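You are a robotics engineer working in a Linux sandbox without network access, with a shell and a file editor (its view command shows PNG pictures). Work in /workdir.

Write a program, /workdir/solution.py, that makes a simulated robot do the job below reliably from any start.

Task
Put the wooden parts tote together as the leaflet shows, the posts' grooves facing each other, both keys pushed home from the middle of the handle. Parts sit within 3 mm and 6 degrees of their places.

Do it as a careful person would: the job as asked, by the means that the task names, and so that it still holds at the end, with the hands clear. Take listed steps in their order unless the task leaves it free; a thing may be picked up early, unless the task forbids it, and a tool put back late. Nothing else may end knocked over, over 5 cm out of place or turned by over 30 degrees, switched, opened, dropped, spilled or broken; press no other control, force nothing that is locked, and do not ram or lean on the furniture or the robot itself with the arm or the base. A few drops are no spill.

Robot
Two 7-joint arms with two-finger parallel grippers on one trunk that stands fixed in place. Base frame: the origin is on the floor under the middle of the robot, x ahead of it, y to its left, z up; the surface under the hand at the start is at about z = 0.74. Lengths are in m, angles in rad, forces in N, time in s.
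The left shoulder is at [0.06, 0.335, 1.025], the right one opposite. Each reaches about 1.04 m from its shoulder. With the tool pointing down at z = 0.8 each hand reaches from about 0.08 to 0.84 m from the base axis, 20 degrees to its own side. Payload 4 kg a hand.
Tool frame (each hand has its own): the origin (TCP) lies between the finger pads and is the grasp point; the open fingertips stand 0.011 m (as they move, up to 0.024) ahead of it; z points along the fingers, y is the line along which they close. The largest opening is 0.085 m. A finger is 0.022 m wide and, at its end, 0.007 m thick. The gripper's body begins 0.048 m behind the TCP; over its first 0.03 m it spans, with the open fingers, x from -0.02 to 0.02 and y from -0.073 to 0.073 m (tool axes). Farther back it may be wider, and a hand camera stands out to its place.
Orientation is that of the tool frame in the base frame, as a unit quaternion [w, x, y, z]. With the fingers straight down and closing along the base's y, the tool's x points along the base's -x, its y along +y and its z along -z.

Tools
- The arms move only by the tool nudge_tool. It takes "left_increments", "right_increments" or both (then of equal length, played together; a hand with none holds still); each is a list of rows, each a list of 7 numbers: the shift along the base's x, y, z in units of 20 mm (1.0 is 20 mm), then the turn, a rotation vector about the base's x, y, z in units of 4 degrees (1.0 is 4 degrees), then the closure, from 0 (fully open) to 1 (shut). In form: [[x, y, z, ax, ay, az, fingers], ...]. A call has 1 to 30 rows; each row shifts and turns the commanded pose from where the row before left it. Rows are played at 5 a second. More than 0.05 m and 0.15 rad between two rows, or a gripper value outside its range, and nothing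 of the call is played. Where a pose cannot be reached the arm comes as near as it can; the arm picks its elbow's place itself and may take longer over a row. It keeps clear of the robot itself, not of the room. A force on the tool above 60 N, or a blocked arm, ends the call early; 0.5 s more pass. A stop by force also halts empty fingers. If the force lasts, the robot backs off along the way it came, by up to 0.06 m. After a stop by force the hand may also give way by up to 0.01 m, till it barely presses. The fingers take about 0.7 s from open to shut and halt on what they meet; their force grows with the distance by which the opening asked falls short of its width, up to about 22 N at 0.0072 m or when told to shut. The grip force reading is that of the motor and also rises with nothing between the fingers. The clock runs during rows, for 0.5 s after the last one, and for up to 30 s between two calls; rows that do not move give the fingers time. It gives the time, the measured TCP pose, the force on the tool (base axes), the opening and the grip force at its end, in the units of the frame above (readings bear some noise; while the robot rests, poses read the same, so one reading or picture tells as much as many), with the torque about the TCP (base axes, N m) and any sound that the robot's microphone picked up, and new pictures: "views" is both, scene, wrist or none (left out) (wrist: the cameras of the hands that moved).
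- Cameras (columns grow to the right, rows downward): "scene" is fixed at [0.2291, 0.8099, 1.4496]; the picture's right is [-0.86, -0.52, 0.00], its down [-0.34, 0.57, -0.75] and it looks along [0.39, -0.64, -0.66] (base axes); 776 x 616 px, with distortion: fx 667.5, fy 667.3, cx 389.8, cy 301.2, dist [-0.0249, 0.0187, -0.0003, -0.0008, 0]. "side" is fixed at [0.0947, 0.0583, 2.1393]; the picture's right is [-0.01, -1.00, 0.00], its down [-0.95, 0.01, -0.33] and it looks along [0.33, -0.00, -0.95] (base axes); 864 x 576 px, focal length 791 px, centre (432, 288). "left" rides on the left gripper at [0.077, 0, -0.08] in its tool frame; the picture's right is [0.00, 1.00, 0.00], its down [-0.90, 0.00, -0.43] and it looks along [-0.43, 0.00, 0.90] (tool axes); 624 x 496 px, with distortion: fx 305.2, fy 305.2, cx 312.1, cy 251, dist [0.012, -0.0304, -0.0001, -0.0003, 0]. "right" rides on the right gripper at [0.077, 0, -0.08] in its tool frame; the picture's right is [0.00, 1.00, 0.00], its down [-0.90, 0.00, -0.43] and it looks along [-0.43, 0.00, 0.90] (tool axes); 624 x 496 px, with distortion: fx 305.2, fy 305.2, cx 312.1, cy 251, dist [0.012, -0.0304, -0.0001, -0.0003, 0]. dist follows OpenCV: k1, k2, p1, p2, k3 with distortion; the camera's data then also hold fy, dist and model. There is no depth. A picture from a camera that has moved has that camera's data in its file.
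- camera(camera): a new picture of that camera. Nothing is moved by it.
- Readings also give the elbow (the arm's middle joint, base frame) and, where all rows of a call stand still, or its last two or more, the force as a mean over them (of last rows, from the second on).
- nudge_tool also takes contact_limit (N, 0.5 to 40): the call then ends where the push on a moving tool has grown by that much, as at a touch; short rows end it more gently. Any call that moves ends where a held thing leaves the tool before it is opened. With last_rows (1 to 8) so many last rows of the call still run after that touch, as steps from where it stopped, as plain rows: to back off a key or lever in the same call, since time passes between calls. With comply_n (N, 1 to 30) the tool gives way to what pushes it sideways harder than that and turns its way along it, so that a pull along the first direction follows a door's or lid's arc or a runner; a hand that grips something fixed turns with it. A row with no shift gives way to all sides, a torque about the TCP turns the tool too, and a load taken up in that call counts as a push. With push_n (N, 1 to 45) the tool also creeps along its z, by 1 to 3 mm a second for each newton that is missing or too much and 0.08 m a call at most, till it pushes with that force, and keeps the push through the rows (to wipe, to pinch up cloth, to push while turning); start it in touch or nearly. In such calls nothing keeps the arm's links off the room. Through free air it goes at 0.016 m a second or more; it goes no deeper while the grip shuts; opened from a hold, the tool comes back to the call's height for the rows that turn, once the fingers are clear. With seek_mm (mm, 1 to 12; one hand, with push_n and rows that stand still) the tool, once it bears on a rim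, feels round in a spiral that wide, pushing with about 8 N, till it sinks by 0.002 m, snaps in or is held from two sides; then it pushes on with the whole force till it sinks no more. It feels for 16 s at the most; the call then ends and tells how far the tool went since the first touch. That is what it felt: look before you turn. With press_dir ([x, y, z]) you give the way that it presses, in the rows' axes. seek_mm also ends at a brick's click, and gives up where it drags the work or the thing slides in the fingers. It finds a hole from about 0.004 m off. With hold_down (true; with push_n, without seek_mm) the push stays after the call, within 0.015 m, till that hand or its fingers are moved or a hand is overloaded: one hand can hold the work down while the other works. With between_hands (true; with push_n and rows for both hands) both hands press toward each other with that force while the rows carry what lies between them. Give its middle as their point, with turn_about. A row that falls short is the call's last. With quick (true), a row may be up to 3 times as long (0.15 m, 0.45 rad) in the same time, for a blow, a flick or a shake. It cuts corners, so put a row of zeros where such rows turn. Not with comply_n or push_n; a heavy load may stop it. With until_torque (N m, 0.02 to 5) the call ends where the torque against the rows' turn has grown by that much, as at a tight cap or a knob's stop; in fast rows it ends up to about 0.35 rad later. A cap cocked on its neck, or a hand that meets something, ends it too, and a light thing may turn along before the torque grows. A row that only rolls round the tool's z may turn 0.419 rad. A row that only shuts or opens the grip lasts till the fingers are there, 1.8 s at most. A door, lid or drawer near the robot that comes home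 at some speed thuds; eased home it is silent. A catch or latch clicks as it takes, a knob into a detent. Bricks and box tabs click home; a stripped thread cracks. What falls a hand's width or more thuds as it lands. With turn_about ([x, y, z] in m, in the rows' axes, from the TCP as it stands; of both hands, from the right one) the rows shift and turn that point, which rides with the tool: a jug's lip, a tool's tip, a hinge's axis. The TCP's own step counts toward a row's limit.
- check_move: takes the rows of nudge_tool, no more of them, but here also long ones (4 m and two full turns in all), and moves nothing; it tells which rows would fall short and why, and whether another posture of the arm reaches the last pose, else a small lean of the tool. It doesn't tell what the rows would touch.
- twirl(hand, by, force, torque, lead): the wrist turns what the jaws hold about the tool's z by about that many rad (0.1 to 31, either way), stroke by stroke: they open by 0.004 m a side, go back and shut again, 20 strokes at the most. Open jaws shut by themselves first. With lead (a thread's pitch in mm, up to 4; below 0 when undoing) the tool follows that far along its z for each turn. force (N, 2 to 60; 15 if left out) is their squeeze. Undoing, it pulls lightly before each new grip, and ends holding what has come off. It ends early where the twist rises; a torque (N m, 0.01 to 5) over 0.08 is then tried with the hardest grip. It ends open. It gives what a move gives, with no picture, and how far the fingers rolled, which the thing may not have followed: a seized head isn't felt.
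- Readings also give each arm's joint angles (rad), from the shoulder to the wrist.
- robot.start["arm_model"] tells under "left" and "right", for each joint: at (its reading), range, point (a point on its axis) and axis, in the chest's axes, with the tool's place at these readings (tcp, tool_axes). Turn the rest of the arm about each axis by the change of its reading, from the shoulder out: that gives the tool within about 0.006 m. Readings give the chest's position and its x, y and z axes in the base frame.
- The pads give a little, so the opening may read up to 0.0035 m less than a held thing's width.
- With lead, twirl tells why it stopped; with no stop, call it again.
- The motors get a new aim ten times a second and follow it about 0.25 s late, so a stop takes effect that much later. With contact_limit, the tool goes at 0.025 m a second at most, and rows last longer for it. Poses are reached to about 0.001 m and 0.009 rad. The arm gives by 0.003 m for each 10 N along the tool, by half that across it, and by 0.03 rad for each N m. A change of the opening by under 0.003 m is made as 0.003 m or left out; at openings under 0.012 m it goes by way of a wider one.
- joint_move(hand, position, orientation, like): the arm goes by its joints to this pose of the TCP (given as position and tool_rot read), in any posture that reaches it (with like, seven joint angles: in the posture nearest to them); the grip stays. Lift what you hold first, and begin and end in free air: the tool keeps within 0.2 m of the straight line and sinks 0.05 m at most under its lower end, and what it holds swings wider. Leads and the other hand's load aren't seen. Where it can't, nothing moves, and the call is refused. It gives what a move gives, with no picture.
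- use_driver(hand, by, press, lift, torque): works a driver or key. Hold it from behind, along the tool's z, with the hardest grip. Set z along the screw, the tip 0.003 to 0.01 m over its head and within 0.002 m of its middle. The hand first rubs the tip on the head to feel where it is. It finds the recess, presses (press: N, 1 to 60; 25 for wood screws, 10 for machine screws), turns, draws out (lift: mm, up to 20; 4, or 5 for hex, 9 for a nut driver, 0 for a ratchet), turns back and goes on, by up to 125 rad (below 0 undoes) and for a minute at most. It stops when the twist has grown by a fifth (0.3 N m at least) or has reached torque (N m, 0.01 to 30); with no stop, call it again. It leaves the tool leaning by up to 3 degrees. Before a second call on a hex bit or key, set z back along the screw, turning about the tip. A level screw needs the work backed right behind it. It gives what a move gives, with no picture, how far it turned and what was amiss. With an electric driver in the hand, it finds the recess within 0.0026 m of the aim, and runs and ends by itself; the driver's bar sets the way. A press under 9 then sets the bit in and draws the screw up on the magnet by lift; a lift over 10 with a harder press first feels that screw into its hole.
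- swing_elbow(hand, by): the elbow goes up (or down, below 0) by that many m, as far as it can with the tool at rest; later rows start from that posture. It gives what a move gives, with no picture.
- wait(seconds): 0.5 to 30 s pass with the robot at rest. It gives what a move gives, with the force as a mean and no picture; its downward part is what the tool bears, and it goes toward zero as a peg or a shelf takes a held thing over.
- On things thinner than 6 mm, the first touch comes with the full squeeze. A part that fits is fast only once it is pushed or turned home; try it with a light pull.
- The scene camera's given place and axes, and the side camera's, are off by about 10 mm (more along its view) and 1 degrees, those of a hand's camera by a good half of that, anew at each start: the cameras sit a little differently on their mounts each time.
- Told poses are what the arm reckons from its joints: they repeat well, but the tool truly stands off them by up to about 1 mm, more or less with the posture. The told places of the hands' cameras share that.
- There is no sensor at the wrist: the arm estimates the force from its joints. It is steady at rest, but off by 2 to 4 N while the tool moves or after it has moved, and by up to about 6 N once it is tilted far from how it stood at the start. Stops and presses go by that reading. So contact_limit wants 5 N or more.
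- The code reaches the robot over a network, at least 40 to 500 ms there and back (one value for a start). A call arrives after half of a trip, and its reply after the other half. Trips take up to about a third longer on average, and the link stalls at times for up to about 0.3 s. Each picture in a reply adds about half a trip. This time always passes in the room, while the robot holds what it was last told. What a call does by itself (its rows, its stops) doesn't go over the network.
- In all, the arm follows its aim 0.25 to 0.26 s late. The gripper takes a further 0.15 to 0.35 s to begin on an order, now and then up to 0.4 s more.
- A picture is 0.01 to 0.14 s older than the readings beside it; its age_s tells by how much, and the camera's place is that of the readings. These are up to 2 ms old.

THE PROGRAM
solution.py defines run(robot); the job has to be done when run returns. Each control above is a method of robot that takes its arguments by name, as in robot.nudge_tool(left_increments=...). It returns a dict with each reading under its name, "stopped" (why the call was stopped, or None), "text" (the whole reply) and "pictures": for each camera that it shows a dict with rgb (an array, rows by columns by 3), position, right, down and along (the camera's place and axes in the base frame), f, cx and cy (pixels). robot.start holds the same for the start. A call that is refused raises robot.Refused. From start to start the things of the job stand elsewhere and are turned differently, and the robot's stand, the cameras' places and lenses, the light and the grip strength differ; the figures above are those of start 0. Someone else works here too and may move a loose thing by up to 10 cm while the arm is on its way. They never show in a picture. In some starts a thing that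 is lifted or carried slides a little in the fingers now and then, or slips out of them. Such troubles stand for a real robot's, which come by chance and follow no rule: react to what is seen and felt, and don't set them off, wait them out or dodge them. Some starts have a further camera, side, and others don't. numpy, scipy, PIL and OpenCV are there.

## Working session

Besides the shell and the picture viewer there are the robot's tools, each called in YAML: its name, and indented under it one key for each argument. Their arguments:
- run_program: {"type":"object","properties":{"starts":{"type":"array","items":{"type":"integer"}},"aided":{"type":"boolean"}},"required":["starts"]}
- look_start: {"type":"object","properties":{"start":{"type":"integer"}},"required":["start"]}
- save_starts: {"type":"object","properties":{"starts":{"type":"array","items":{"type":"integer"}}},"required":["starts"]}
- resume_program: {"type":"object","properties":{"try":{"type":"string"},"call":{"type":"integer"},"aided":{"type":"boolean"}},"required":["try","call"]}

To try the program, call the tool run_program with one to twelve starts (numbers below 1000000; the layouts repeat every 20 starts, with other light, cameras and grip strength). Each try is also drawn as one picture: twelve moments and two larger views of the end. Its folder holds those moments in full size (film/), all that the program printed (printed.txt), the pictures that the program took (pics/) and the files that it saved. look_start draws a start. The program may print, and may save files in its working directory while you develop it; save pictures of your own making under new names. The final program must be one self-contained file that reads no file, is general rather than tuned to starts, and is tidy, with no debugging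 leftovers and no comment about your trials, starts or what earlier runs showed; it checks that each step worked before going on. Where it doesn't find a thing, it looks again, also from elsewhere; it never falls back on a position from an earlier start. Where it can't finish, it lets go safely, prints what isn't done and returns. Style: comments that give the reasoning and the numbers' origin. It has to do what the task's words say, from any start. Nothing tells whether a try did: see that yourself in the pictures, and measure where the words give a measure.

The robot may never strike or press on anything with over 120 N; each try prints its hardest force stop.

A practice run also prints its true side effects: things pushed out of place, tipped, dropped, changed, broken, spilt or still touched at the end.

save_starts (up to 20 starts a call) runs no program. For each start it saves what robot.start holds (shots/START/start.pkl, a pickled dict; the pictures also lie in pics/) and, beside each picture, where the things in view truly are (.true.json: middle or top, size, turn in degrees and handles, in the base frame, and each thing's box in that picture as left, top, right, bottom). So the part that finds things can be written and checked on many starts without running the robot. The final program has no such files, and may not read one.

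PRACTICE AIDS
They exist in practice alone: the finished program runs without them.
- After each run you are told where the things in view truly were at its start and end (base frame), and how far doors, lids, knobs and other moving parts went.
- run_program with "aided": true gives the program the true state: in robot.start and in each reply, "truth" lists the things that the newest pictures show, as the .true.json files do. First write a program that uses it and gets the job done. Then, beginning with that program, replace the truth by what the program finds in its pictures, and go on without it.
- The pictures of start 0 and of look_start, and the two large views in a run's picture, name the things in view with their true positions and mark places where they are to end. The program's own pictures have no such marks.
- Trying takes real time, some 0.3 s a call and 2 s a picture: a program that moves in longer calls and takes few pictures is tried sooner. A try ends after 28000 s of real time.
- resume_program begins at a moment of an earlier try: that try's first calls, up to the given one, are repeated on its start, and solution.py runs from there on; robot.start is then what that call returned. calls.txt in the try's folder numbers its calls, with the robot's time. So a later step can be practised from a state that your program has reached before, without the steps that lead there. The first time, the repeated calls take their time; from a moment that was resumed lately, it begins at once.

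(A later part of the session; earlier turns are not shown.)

View /workdir/v/sides0.png

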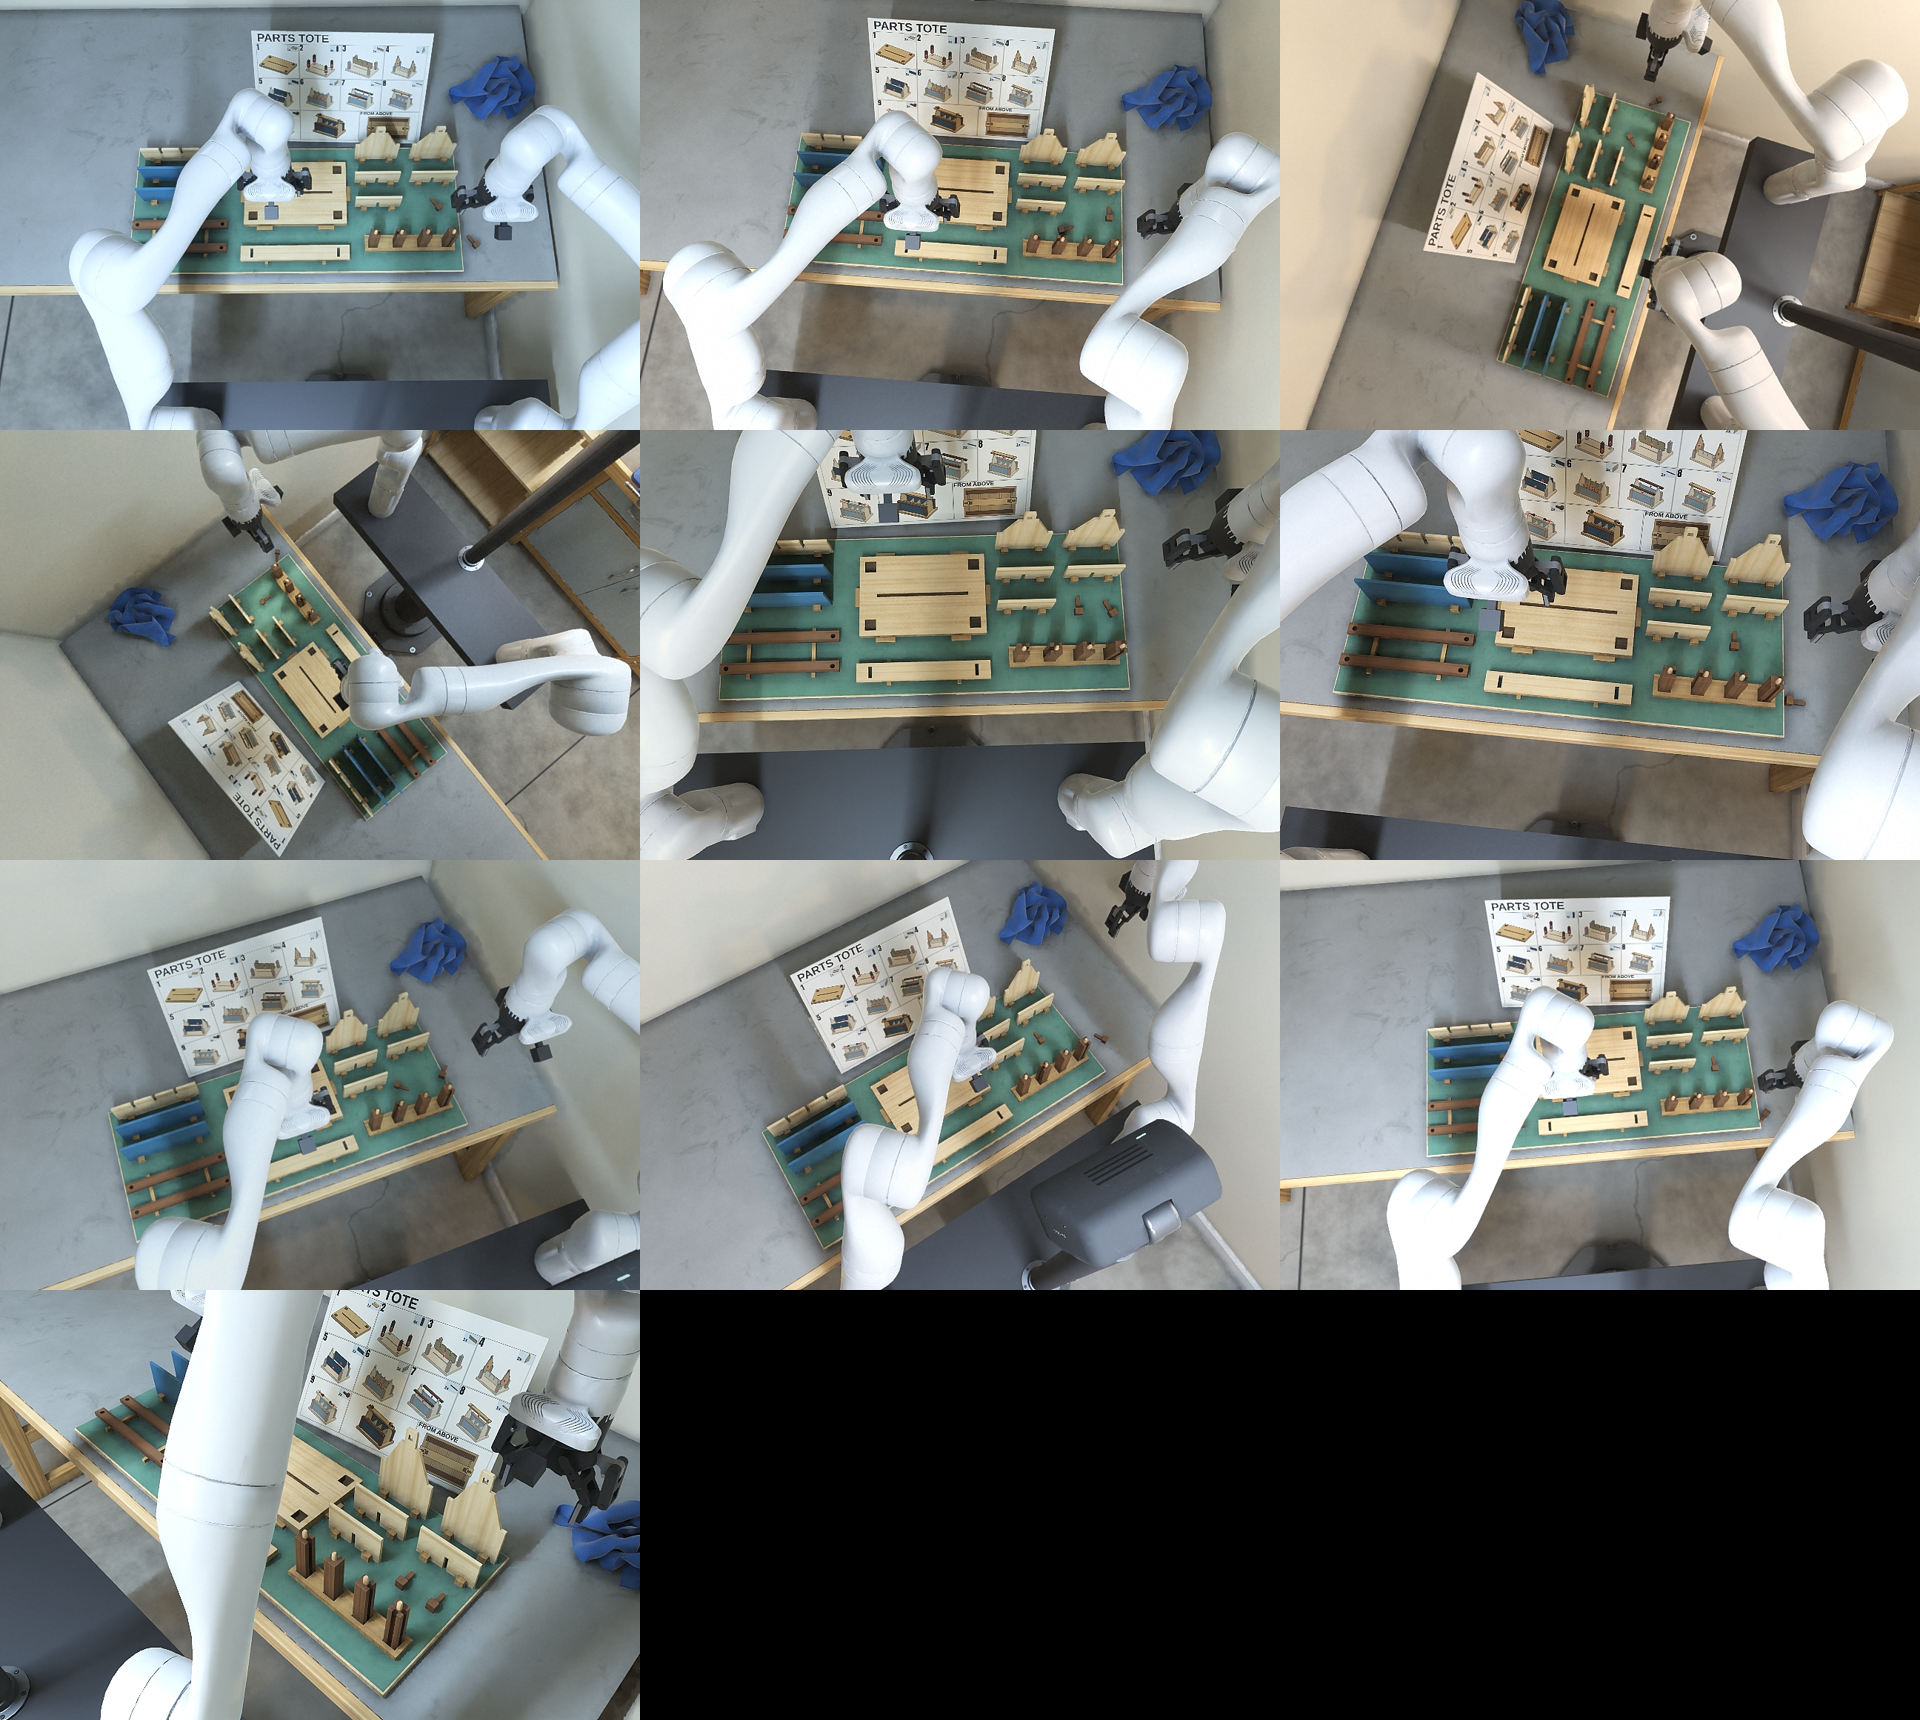

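```bash
cd /workdir; cat > dump2.py <<'E'
import json,glob,pickle,sys
import numpy as np
for s in map(int,sys.argv[1:]):
    d=pickle.load(open(f'shots/{s}/start.pkl','rb'))
    T={}
    for f in glob.glob(f'shots/{s}/pics/*.true.json'):
        for t in json.load(open(f))['things']:
            T[(t['name'],tuple(t['centre']))]=t
    posts=sorted([t for t in T.values() if t['name']=='grooved post'],key=lambda t:t['centre'][1])
    ld=[t for t in T.values() if t['name']=='long divider']
    keys=[t for t in T.values() if t['name']=='handle key']
    o=np.array(posts[-1]['centre'][:2])
    print(s,len(T),list(d['pictures']).__len__(),'post',o,[p['yaw'] for p in posts],'ld',np.round(np.array(ld[0]['centre'][:2])-o,3),'keys',[(np.round(np.array(k['centre'][:2])-o,3).tolist(),k['centre'][2],k['yaw']) for k in keys], set(t['name'] for t in T.values())-{'grooved post','long divider','handle key','short divider','side panel','tall end panel','top rail'}, np.round(d['left_position'],2),np.round(d['right_position'],2))
E
python3 dump2.py $(seq 0 19)
```

```text
0 16 4 post [ 0.485 -0.07 ] [-180.0, -90.0, 0.0, -90.0] ld [0.23  0.475] keys [([0.102, -0.161], 0.762, 36.0), ([0.008, -0.249], 0.748, 36.0)] set() [0.52 0.15 1.02] [ 0.47 -0.27  1.05]
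1 16 4 post [ 0.485 -0.17 ] [-180.0, -90.0, 0.0, -90.0] ld [0.23  0.475] keys [([0.055, -0.081], 0.762, -70.0), ([0.101, -0.185], 0.762, 0.0)] set() [0.45 0.07 1.05] [ 0.44 -0.4   1.08]
2 16 4 post [ 0.435 -0.22 ] [-180.0, -90.0, 0.0, -90.0] ld [0.23  0.475] keys [([0.082, -0.112], 0.762, 137.0), ([0.05, -0.249], 0.748, 42.0)] set() [0.38 0.   1.04] [ 0.52 -0.45  1.03]
3 16 4 post [ 0.485 -0.17 ] [180.0, -90.0, 0.0, -90.0] ld [0.23  0.475] keys [([0.084, -0.142], 0.762, -177.0), ([-0.037, -0.24], 0.748, 45.0)] set() [0.54 0.06 1.07] [ 0.49 -0.39  1.03]
4 16 4 post [ 0.335 -0.22 ] [-180.0, -90.0, 0.0, -90.0] ld [0.23  0.475] keys [([0.101, -0.125], 0.762, 0.0), ([0.094, -0.188], 0.762, 29.0)] set() [ 0.54 -0.01  1.07] [ 0.42 -0.46  1.06]
5 16 4 post [ 0.435 -0.17 ] [-180.0, -90.0, 0.0, -90.0] ld [0.23  0.475] keys [([0.101, -0.125], 0.762, 0.0), ([-0.001, -0.242], 0.748, -94.0)] set() [0.45 0.07 1.06] [ 0.45 -0.39  1.03]
6 16 4 post [ 0.485 -0.07 ] [-180.0, -90.0, 0.0, -90.0] ld [0.23  0.475] keys [([0.074, -0.104], 0.762, -131.0), ([0.076, -0.221], 0.762, -45.0)] set() [0.44 0.14 1.07] [ 0.45 -0.3   1.08]
7 16 4 post [ 0.335 -0.22 ] [180.0, -90.0, 0.0, -90.0] ld [0.23  0.475] keys [([0.101, -0.125], 0.762, 0.0), ([0.017, -0.271], 0.748, 23.0)] set() [ 0.37 -0.04  1.03] [ 0.47 -0.59  1.03]
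8 16 4 post [ 0.535 -0.17 ] [-180.0, -90.0, 0.0, -90.0] ld [0.23  0.475] keys [([0.101, -0.125], 0.762, 0.0), ([-0.041, -0.23], 0.757, 139.0)] set() [0.54 0.06 1.08] [ 0.49 -0.38  1.05]
9 16 4 post [ 0.385 -0.17 ] [-180.0, -90.0, 0.0, -90.0] ld [0.23  0.475] keys [([0.101, -0.125], 0.762, 0.0), ([0.101, -0.185], 0.762, 0.0)] set() [0.46 0.04 0.99] [ 0.54 -0.43  1.01]
10 16 4 post [ 0.485 -0.22 ] [-180.0, -90.0, 0.0, -90.0] ld [0.23  0.475] keys [([0.101, -0.125], 0.762, 0.0), ([-0.033, -0.242], 0.748, 121.0)] set() [0.46 0.05 1.  ] [ 0.41 -0.47  1.09]
11 16 4 post [ 0.435 -0.22 ] [180.0, -90.0, 0.0, -90.0] ld [0.23  0.475] keys [([0.063, -0.111], 0.762, 56.0), ([0.053, -0.229], 0.748, 4.0)] set() [0.38 0.01 1.04] [ 0.47 -0.42  1.04]
12 16 4 post [ 0.435 -0.12 ] [-180.0, -90.0, 0.0, -90.0] ld [0.23  0.475] keys [([0.101, -0.125], 0.762, 0.0), ([0.101, -0.185], 0.762, 0.0)] set() [0.54 0.08 1.04] [ 0.45 -0.3   1.09]
13 16 4 post [ 0.335 -0.17 ] [-180.0, -90.0, 0.0, -90.0] ld [0.23  0.475] keys [([0.08, -0.114], 0.762, 161.0), ([0.042, -0.246], 0.748, -41.0)] set() [0.37 0.03 1.06] [ 0.42 -0.4   1.09]
14 16 4 post [ 0.385 -0.17 ] [-180.0, -90.0, 0.0, -90.0] ld [0.23  0.475] keys [([-0.046, -0.071], 0.762, 14.0), ([-0.05, -0.187], 0.762, 27.0)] set() [0.38 0.02 1.03] [ 0.47 -0.36  1.01]
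15 16 4 post [ 0.535 -0.17 ] [180.0, -90.0, 0.0, -90.0] ld [0.23  0.475] keys [([0.11, -0.15], 0.762, -92.0), ([0.032, -0.267], 0.748, 33.0)] set() [0.45 0.1  1.09] [ 0.52 -0.36  1.03]
16 16 4 post [ 0.485 -0.17 ] [-180.0, -90.0, 0.0, -90.0] ld [0.23  0.475] keys [([0.052, -0.081], 0.762, -41.0), ([0.026, -0.234], 0.748, 32.0)] set() [0.54 0.08 1.  ] [ 0.46 -0.42  1.02]
17 16 4 post [ 0.335 -0.17 ] [-180.0, -90.0, 0.0, -90.0] ld [0.23  0.475] keys [([0.101, -0.125], 0.762, 0.0), ([0.02, -0.24], 0.748, 171.0)] set() [ 0.54 -0.01  1.08] [ 0.44 -0.44  1.08]
18 16 4 post [ 0.385 -0.12 ] [-180.0, -90.0, 0.0, -90.0] ld [0.23  0.475] keys [([0.079, -0.114], 0.762, 178.0), ([0.101, -0.185], 0.762, 0.0)] set() [0.54 0.08 1.05] [ 0.52 -0.35  1.  ]
19 16 4 post [ 0.385 -0.12 ] [-180.0, -90.0, 0.0, -90.0] ld [0.23  0.475] keys [([-0.044, -0.114], 0.762, 145.0), ([0.01, -0.227], 0.753, 28.0)] set() [0.45 0.11 1.05] [ 0.44 -0.32  1.05]
```

```bash
cd /workdir; python3 -c "
from PIL import Image
im=Image.open('shots/9/pics/000_side.png'); im.resize((1728,1152),Image.LANCZOS).save('v/a.png')
ims=[Image.open(f'shots/{s}/pics/000_scene.png') for s in range(20)]
W=Image.new('RGB',(388*5,308*4))
for i,im in enumerate(ims):
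    W.paste(im.resize((388,308)),((i%5)*388,(i//5)*308))
W.save(f'v/scenes.png')
"; grep -h -o '"name": "handle key"[^}]*' shots/8/pics/000_right.true.json shots/19/pics/000_right.true.json
```

```text
"name": "handle key", "centre": [0.636, -0.295, 0.762], "size": [0.038, 0.016, 0.016], "yaw": 0.0, "tilt": 0, "foot_top_z": [0.754, 0.77], "box": [366, 264, 379, 290]
"name": "handle key", "centre": [0.494, -0.4, 0.757], "size": [0.038, 0.016, 0.016], "yaw": 139.0, "tilt": 31, "foot_top_z": [0.74, 0.773], "box": [279, 160, 306, 190]
"name": "handle key", "centre": [0.341, -0.234, 0.762], "size": [0.038, 0.016, 0.016], "yaw": 145.0, "tilt": 0, "foot_top_z": [0.754, 0.77], "box": [378, 61, 411, 102]
"name": "handle key", "centre": [0.395, -0.347, 0.753], "size": [0.038, 0.016, 0.016], "yaw": 28.0, "tilt": 90, "foot_top_z": [0.74, 0.767], "box": [274, 116, 297, 156]
```

View /workdir/v/a.png

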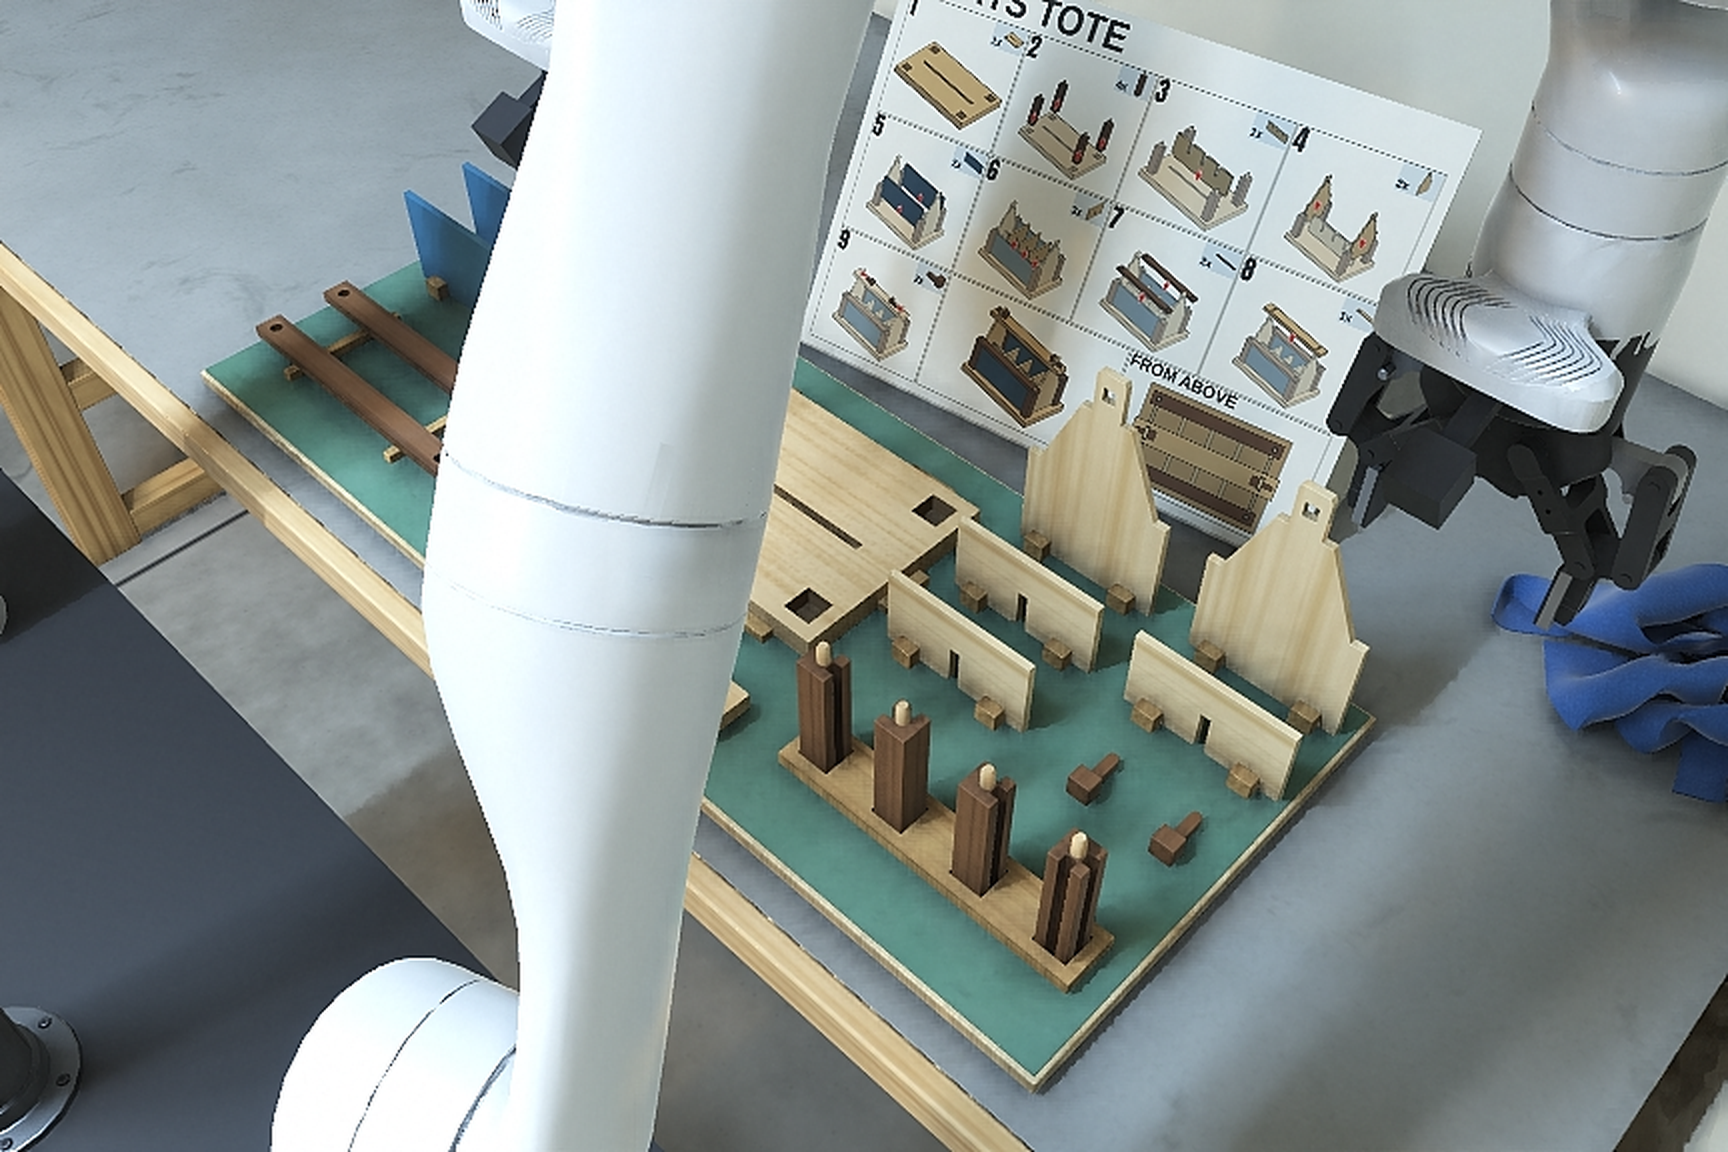

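View /workdir/v/scenes.png

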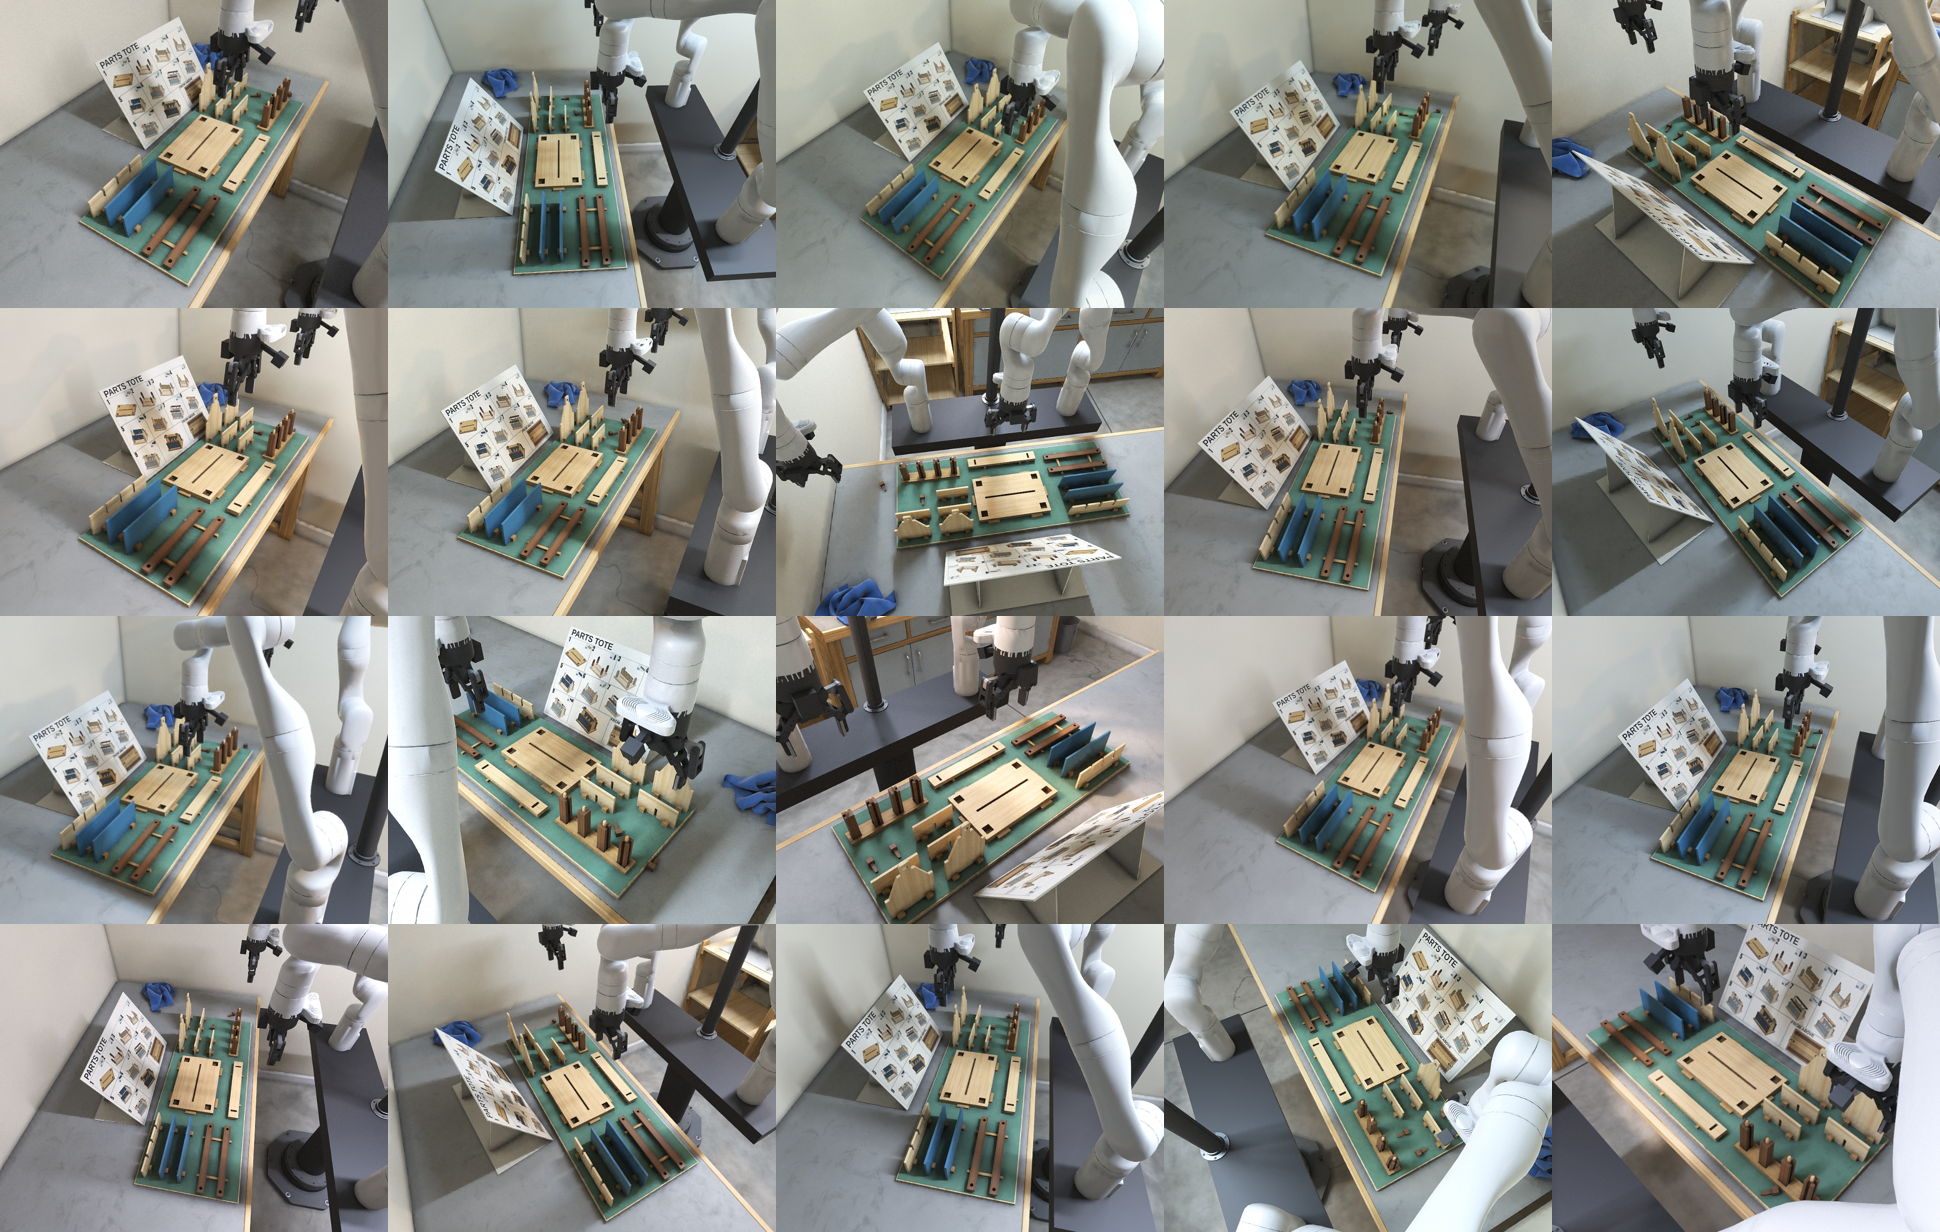

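```bash
cd /workdir; cat > lib0.py <<'E'
import numpy as np, pickle, time
from scipy.spatial.transform import Rotation as Rot
def quat2R(q): return Rot.from_quat([q[1],q[2],q[3],q[0]]).as_matrix()
def Rz(d): return Rot.from_euler('z',d,degrees=True).as_matrix()
def Ry(d): return Rot.from_euler('y',d,degrees=True).as_matrix()
def Rx(d): return Rot.from_euler('x',d,degrees=True).as_matrix()
DOWN=np.diag([-1.,1,-1])
class Bot:
    def __init__(s,robot):
        s.r=robot; s.last=robot.start; s.grip={'left':0.,'right':0.}; s.shots=[]
    def pose(s,h): return np.array(s.last[h+'_position']), quat2R(s.last[h+'_tool_rot'])
    def go(s,h,p,R=None,grip=None,step=0.04,settle=0,**kw):
        p0,R0=s.pose(h)
        if R is None: R=R0
        d=np.array(p)-p0; w=Rot.from_matrix(R@R0.T).as_rotvec()
        n=int(max(1,np.ceil(np.linalg.norm(d)/step),np.ceil(np.linalg.norm(w)/0.13)))
        if grip is not None: s.grip[h]=grip
        row=list(d/n/0.02)+list(np.degrees(w)/n/4)+[s.grip[h]]
        rows=[row]*n+[[0]*6+[s.grip[h]]]*settle
        while rows:
            s.last=s.r.nudge_tool(**{h+'_increments':rows[:30]},**kw); rows=rows[30:]
        p1,R1=s.pose(h)
        print(h,'go',np.round(p,4),'err mm',np.round((p1-p)*1000,1),'deg',np.round(np.degrees(Rot.from_matrix(R1@R.T).as_rotvec()),2),'t',s.last['time_s'],s.last['stopped'],'F',s.last[h+'_contact_force'],'q',s.last[h+'_joint angles'])
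        return s.last
    def snap(s,c,tag=''):
        r=s.r.camera(camera=c); p=r['pictures'][c]; p=dict(p); p['tag']=tag; p['cam']=c
        if c in('left','right'): p['tcp']=s.pose(c)
        s.shots.append(p); return r
    def save(s): pickle.dump(s.shots,open('shots.pkl','wb'))
E
cat lib0.py > solution.py; cat >> solution.py <<'E'
def run(robot):
    b=Bot(robot)
    print(robot.start.get('truth'))
    # start 4: post0 at (0.335,-0.22)
    b.go('right',[0.40,-0.50,1.08],DOWN)
    print(b.last['text'])
    R=Ry(-25)@DOWN
    b.go('left',[0.58,0.0,1.0],R,settle=1); r=b.snap('left','leaf'); print(r['text']); print(r.keys())
    for y in (0.09,0.0,-0.09,-0.16):
        for x,z in ((0.665,0.94),(0.62,0.86)):
            b.go('left',[x,y,z],R,settle=1); b.snap('left','leaf')
    b.save()
E
```

```text
(no output)
```

```bash
cd /workdir; cat > tri.py <<'E'
import numpy as np, pickle, cv2
def ray(p,u,v):
    K=np.array([[p['f'],0,p['cx']],[0,p.get('fy',p['f']),p['cy']],[0,0,1]])
    d=p.get('dist'); d=np.zeros(5) if d is None else np.array(d,float)
    x,y=cv2.undistortPoints(np.array([[[u,v]]],float),K,d)[0,0]
    r=x*np.array(p['right'])+y*np.array(p['down'])+np.array(p['along'])
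    return np.array(p['position']),r/np.linalg.norm(r)
def tri(obs):
    A=np.zeros((3,3));b=np.zeros(3)
    for p,u,v in obs:
        o,r=ray(p,u,v); M=np.eye(3)-np.outer(r,r); A+=M;b+=M@o
    return np.linalg.solve(A,b)
def onz(p,u,v,z):
    o,r=ray(p,u,v); return o+r*(z-o[2])/r[2]
E
python3 -c "
from tri import *
P=pickle.load(open('shots/0/start.pkl','rb'))['pictures']
print(tri([(P['scene'],190,124),(P['side'],339,41)]))
print(tri([(P['scene'],358,34),(P['side'],586,45)]))
print(onz(P['scene'],291,298,0.745))
print([onz(P['side'],u,v,.754) for u,v in ((626,363),(617,198),(185,198))])
"
```

```text
[0.92694585 0.20630356 1.00888515]
[ 0.91342673 -0.21071102  1.00991983]
[0.77712847 0.20604309 0.745     ]
[array([ 0.42702096, -0.29308464,  0.754     ]), array([ 0.75272804, -0.30514769,  0.754     ]), array([0.76130529, 0.52751171, 0.754     ])]
```

```bash
cd /workdir; cat lib0.py > solution.py; cat >> solution.py <<'E'
def run(robot):
    b=Bot(robot)
    print(robot.start.get('truth'))
    b.go('right',[0.40,-0.50,1.08],DOWN)
    print(b.last['text'])
    R=Ry(-25)@DOWN
    b.go('left',[0.60,-0.12,1.03],R,settle=1); r=b.snap('left','leaf'); print(r['text']); print(r.keys())
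    for y in (-0.25,-0.15,-0.05):
        b.go('left',[0.69,y,0.99],R,settle=1); b.snap('left','leaf')
    for y in (-0.02,-0.09):
        b.go('left',[0.655,y,0.90],R,settle=1); b.snap('left','leaf')
    for y in (-0.09,-0.02):
        b.go('left',[0.62,y,0.83],R,settle=1); b.snap('left','leaf')
    b.go('left',[0.60,-0.02,0.99],R,settle=1)
    b.go('left',[0.63,-0.25,0.99],DOWN,settle=1); b.snap('left','leaf')
    b.save()
E
```

```text
(no output)
```

run_program:
  starts: [4]
  aided: true

```text
start 4: the program ran to its end; ended at 20 s after 20 calls; force stops 0; side effects: none; picture: runs/002_start4/film.png
truly, at the start (base frame, m): grooved post middle [0.335, -0.22, 0.807], turned -90.0 degrees; grooved post middle [0.335, -0.28, 0.807], turned 0.0 degrees; grooved post middle [0.335, -0.34, 0.807], turned -90.0 degrees; grooved post middle [0.335, -0.4, 0.807], turned -180.0 degrees; long divider middle [0.565, 0.255, 0.787], turned -90.0 degrees; tall end panel middle [0.565, -0.235, 0.839], turned -90.0 degrees; side panel middle [0.51, 0.255, 0.793], turned -90.0 degrees; top rail middle [0.385, 0.255, 0.766], turned -90.0 degrees; handle key middle [0.436, -0.345, 0.762], turned 0.0 degrees; tall end panel middle [0.565, -0.375, 0.839], turned -90.0 degrees; side panel middle [0.455, 0.255, 0.793], turned -90.0 degrees; top rail middle [0.325, 0.255, 0.766], turned -90.0 degrees; handle key middle [0.429, -0.408, 0.762], turned 29.0 degrees; short divider middle [0.5, -0.235, 0.784], turned -90.0 degrees; short divider middle [0.5, -0.375, 0.784], turned -90.0 degrees; short divider middle [0.435, -0.235, 0.784], turned -90.0 degrees
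truly, at the end (base frame, m): grooved post middle [0.335, -0.22, 0.807], turned -90.0 degrees; grooved post middle [0.335, -0.28, 0.807], turned 0.0 degrees; grooved post middle [0.335, -0.34, 0.807], turned -90.0 degrees; grooved post middle [0.335, -0.4, 0.807], turned -180.0 degrees; long divider middle [0.565, 0.255, 0.787], turned -90.0 degrees; tall end panel middle [0.565, -0.235, 0.839], turned -90.0 degrees; side panel middle [0.51, 0.255, 0.793], turned -90.0 degrees; top rail middle [0.385, 0.255, 0.766], turned -90.0 degrees; handle key middle [0.436, -0.345, 0.762], turned 0.0 degrees; tall end panel middle [0.565, -0.375, 0.839], turned -90.0 degrees; side panel middle [0.455, 0.255, 0.793], turned -90.0 degrees; top rail middle [0.325, 0.255, 0.766], turned -90.0 degrees; handle key middle [0.429, -0.408, 0.762], turned 29.0 degrees; short divider middle [0.5, -0.235, 0.784], turned -90.0 degrees; short divider middle [0.5, -0.375, 0.784], turned -90.0 degrees; short divider middle [0.435, -0.235, 0.784], turned -90.0 degrees
, 0.963, 1.588, -0.18, 1.431, -2.459]
time_s: 1.0
left_position: [0.5435, -0.0139, 1.0661]
left_tool_rot: [0.0, -0.001, 1.0, 0.0]
left_contact_force: [0.2, -0.2, 0.2]
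left_moment: [0.1, 0.0, -0.02]
left_finger_gap: 0.0851
left_finger_force: 0.1
left_joint angles: [0.614, 0.731, -0.007, 0.719, 0.005, 1.691, 2.522]
left_elbow: [0.2929, 0.1728, 1.3381]
right_position: [0.3997, -0.4999, 1.0802]
right_tool_rot: [0.0, -0.001, 1.0, 0.001]
right_contact_force: [-1.3, -1.6, -1.7]
right_moment: [0.13, -0.03, -0.15]
right_finger_gap: 0.0851
right_finger_force: 0.0
right_joint angles: [0.297, 0.216, 0.963, 1.588, -0.18, 1.431, -2.459]
right_elbow: [0.1539, -0.31, 1.435]
right joints allow a turn about the tool's z of: [1.396, -5.76]
chest position: [0.0001, -0.0001, 1.0249]
chest axes: [[1.0, 0.0, 0.0], [0.0, 1.0, 0.0], [0.0, 0.0, 1.0]]
left go [ 0.6  -0.12  1.03] err mm [-0.7 -0.5 -0.5] deg [-0.14  0.18  0.09] t 2.6 None F [-1.9, 0.5, -0.7] q [0.871, 0.773, 0.103, 0.845, 0.25, 1.229, 2.285]
taken
dict_keys(['stopped', 'text', 'taken', 'truth', 'pictures'])
left go [ 0.69 -0.25  0.99] err mm [-45.3  64.9  19.6] deg [ 0.02 -0.18 -0.11] t 4.4 None F [-0.5, -0.3, -0.4] q [0.85, 1.189, 0.122, 0.03, 0.204, 1.62, 2.363]
left go [ 0.69 -0.15  0.99] err mm [ 0.1 -0.3 -0.4] deg [ 0.   -0.07  0.  ] t 5.7 None F [-1.1, -0.4, 0.0] q [0.77, 1.196, 0.119, 0.079, 0.183, 1.543, 2.423]
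left go [ 0.69 -0.05  0.99] err mm [0.1 0.4 0.6] deg [ 0.11 -0.07  0.02] t 7.8 None F [-0.5, 0.0, -0.2] q [0.696, 0.843, 0.126, 0.838, 0.178, 1.114, 2.463]
left go [ 0.655 -0.02   0.9  ] err mm [-0.2  0.4 -1.2] deg [-0.25  0.04  0.06] t 9.3 None F [-0.6, -0.5, 0.8] q [0.709, 0.791, 0.131, 1.246, 0.225, 0.764, 2.37]
left go [ 0.655 -0.09   0.9  ] err mm [ 0.8 -0.2  1.2] deg [ 0.02 -0.07 -0.11] t 11.4 None F [-0.4, -0.8, -0.3] q [0.799, 0.901, 0.157, 1.014, 0.202, 0.909, 2.323]
left go [ 0.62 -0.09  0.83] err mm [ 0.1 -0.4 -0.4] deg [ 0.02 -0.07 -0.11] t 13.5 None F [-0.6, -0.4, 0.2] q [0.86, 0.923, 0.18, 1.22, 0.243, 0.703, 2.208]
left go [ 0.62 -0.02  0.83] err mm [-0.2  0.1  0.6] deg [-0.09 -0.07 -0.14] t 14.8 None F [-1.1, 0.1, -0.4] q [0.789, 0.829, 0.19, 1.433, 0.246, 0.557, 2.272]
left go [ 0.6  -0.02  0.99] err mm [-0.6 -0.3 -0.6] deg [0.15 0.18 0.39] t 16.7 None F [-0.1, 0.0, -0.4] q [0.799, 0.611, 0.164, 1.285, 0.223, 0.927, 2.351]
left go [ 0.63 -0.25  0.99] err mm [-14.6 106.2  -0.6] deg [  0.11 -11.48   0.  ] t 19.4 None F [-0.3, 1.0, -0.2] q [0.764, 1.182, 0.084, 0.033, 0.059, 1.778, 2.421]
```

```bash
cd /workdir; ls runs/002_start4 runs/002_start4/pics; head -c 2500 runs/002_start4/printed.txt; cat runs/002_start4/calls.txt | head -8; python3 -c "
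import pickle
from PIL import Image
S=pickle.load(open('runs/002_start4/shots.pkl','rb'))
W=Image.new('RGB',(624*3,496*3))
for i,p in enumerate(S[:9]): W.paste(Image.fromarray(p['rgb']).rotate(180),((i%3)*624,(i//3)*496))
W.save('v/a.png')
"
```

```text
runs/002_start4:
calls.txt
film
film.png
pics
printed.txt
shots.pkl
solution.py

runs/002_start4/pics:
000_left.json
000_left.png
000_right.json
000_right.png
000_scene.json
000_scene.png
000_side.json
000_side.png
003_left.json
003_left.png
005_left.json
005_left.png
008_left.json
008_left.png
010_left.json
010_left.png
012_left.json
012_left.png
015_left.json
015_left.png
017_left.json
017_left.png
019_left.json
019_left.png
023_left.json
023_left.png
[{'name': 'grooved post', 'centre': [0.335, -0.22, 0.807], 'size': [0.022, 0.022, 0.107], 'yaw': -90.0, 'tilt': 0, 'foot_top_z': [0.754, 0.861]}, {'name': 'grooved post', 'centre': [0.335, -0.28, 0.807], 'size': [0.022, 0.022, 0.107], 'yaw': 0.0, 'tilt': 0, 'foot_top_z': [0.754, 0.861]}, {'name': 'grooved post', 'centre': [0.335, -0.34, 0.807], 'size': [0.022, 0.022, 0.107], 'yaw': -90.0, 'tilt': 0, 'foot_top_z': [0.754, 0.861]}, {'name': 'grooved post', 'centre': [0.335, -0.4, 0.807], 'size': [0.022, 0.022, 0.107], 'yaw': -180.0, 'tilt': 0, 'foot_top_z': [0.754, 0.861]}, {'name': 'long divider', 'centre': [0.565, 0.255, 0.787], 'size': [0.203, 0.006, 0.066], 'yaw': -90.0, 'tilt': 0, 'foot_top_z': [0.754, 0.82]}, {'name': 'tall end panel', 'centre': [0.565, -0.235, 0.839], 'size': [0.109, 0.006, 0.17], 'yaw': -90.0, 'tilt': 0, 'foot_top_z': [0.754, 0.924]}, {'name': 'side panel', 'centre': [0.51, 0.255, 0.793], 'size': [0.199, 0.006, 0.079], 'yaw': -90.0, 'tilt': 0, 'foot_top_z': [0.754, 0.833]}, {'name': 'top rail', 'centre': [0.385, 0.255, 0.766], 'size': [0.236, 0.022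, 0.009], 'yaw': -90.0, 'tilt': 0, 'foot_top_z': [0.762, 0.771]}, {'name': 'handle key', 'centre': [0.436, -0.345, 0.762], 'size': [0.038, 0.016, 0.016], 'yaw': 0.0, 'tilt': 0, 'foot_top_z': [0.754, 0.77]}, {'name': 'tall end panel', 'centre': [0.565, -0.375, 0.839], 'size': [0.109, 0.006, 0.17], 'yaw': -90.0, 'tilt': 0, 'foot_top_z': [0.754, 0.924]}, {'name': 'side panel', 'centre': [0.455, 0.255, 0.793], 'size': [0.199, 0.006, 0.079], 'yaw': -90.0, 'tilt': 0, 'foot_top_z': [0.754, 0.833]}, {'name': 'top rail', 'centre': [0.325, 0.255, 0.766], 'size': [0.236, 0.022, 0.009], 'yaw': -90.0, 'tilt': 0, 'foot_top_z': [0.762, 0.771]}, {'name': 'handle key', 'centre': [0.429, -0.408, 0.762], 'size': [0.038, 0.016, 0.016], 'yaw': 29.0, 'tilt': 0, 'foot_top_z': [0.754, 0.77]}, {'name': 'short divider', 'centre': [0.5, -0.235, 0.784], 'size': [0.113, 0.006, 0.06], 'yaw': -90.0, 'tilt': 0, 'foot_top_z': [0.754, 0.814]}, {'name': 'short divider', 'centre': [0.5, -0.375, 0.784], 'size': [0.113, 0.006, 0.06], 'yaw': -90.0, 'tilt': 0, 'foot_top_z': [0.754, 0.814]}, {'name': 'short divider', 'centre': [0.435, -0.235, 0.784], 'size': [0.113, 0.006, 0.06], 'yaw': -90.0, 'tilt': 0, 'foot_top_z': [0.754, 0.814]}]
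right go [ 0.4  -0.5   1.08] err mm [-0.3  0.1  0.2] deg [0.11 0.   0.11] t 1.0 None F [-1.3, -1.6, -1.7] q [0.297, 0.216, 0.963, 1.588, -0.18, 1.431, -2.459]
time_s: 1.0
left_position: [0.5435, -0.01 1.0 s nudge_tool
2 2.6 s nudge_tool
3 2.7 s camera
4 4.4 s nudge_tool
5 4.5 s camera
6 5.7 s nudge_tool
7 5.8 s camera
8 7.8 s nudge_tool
```

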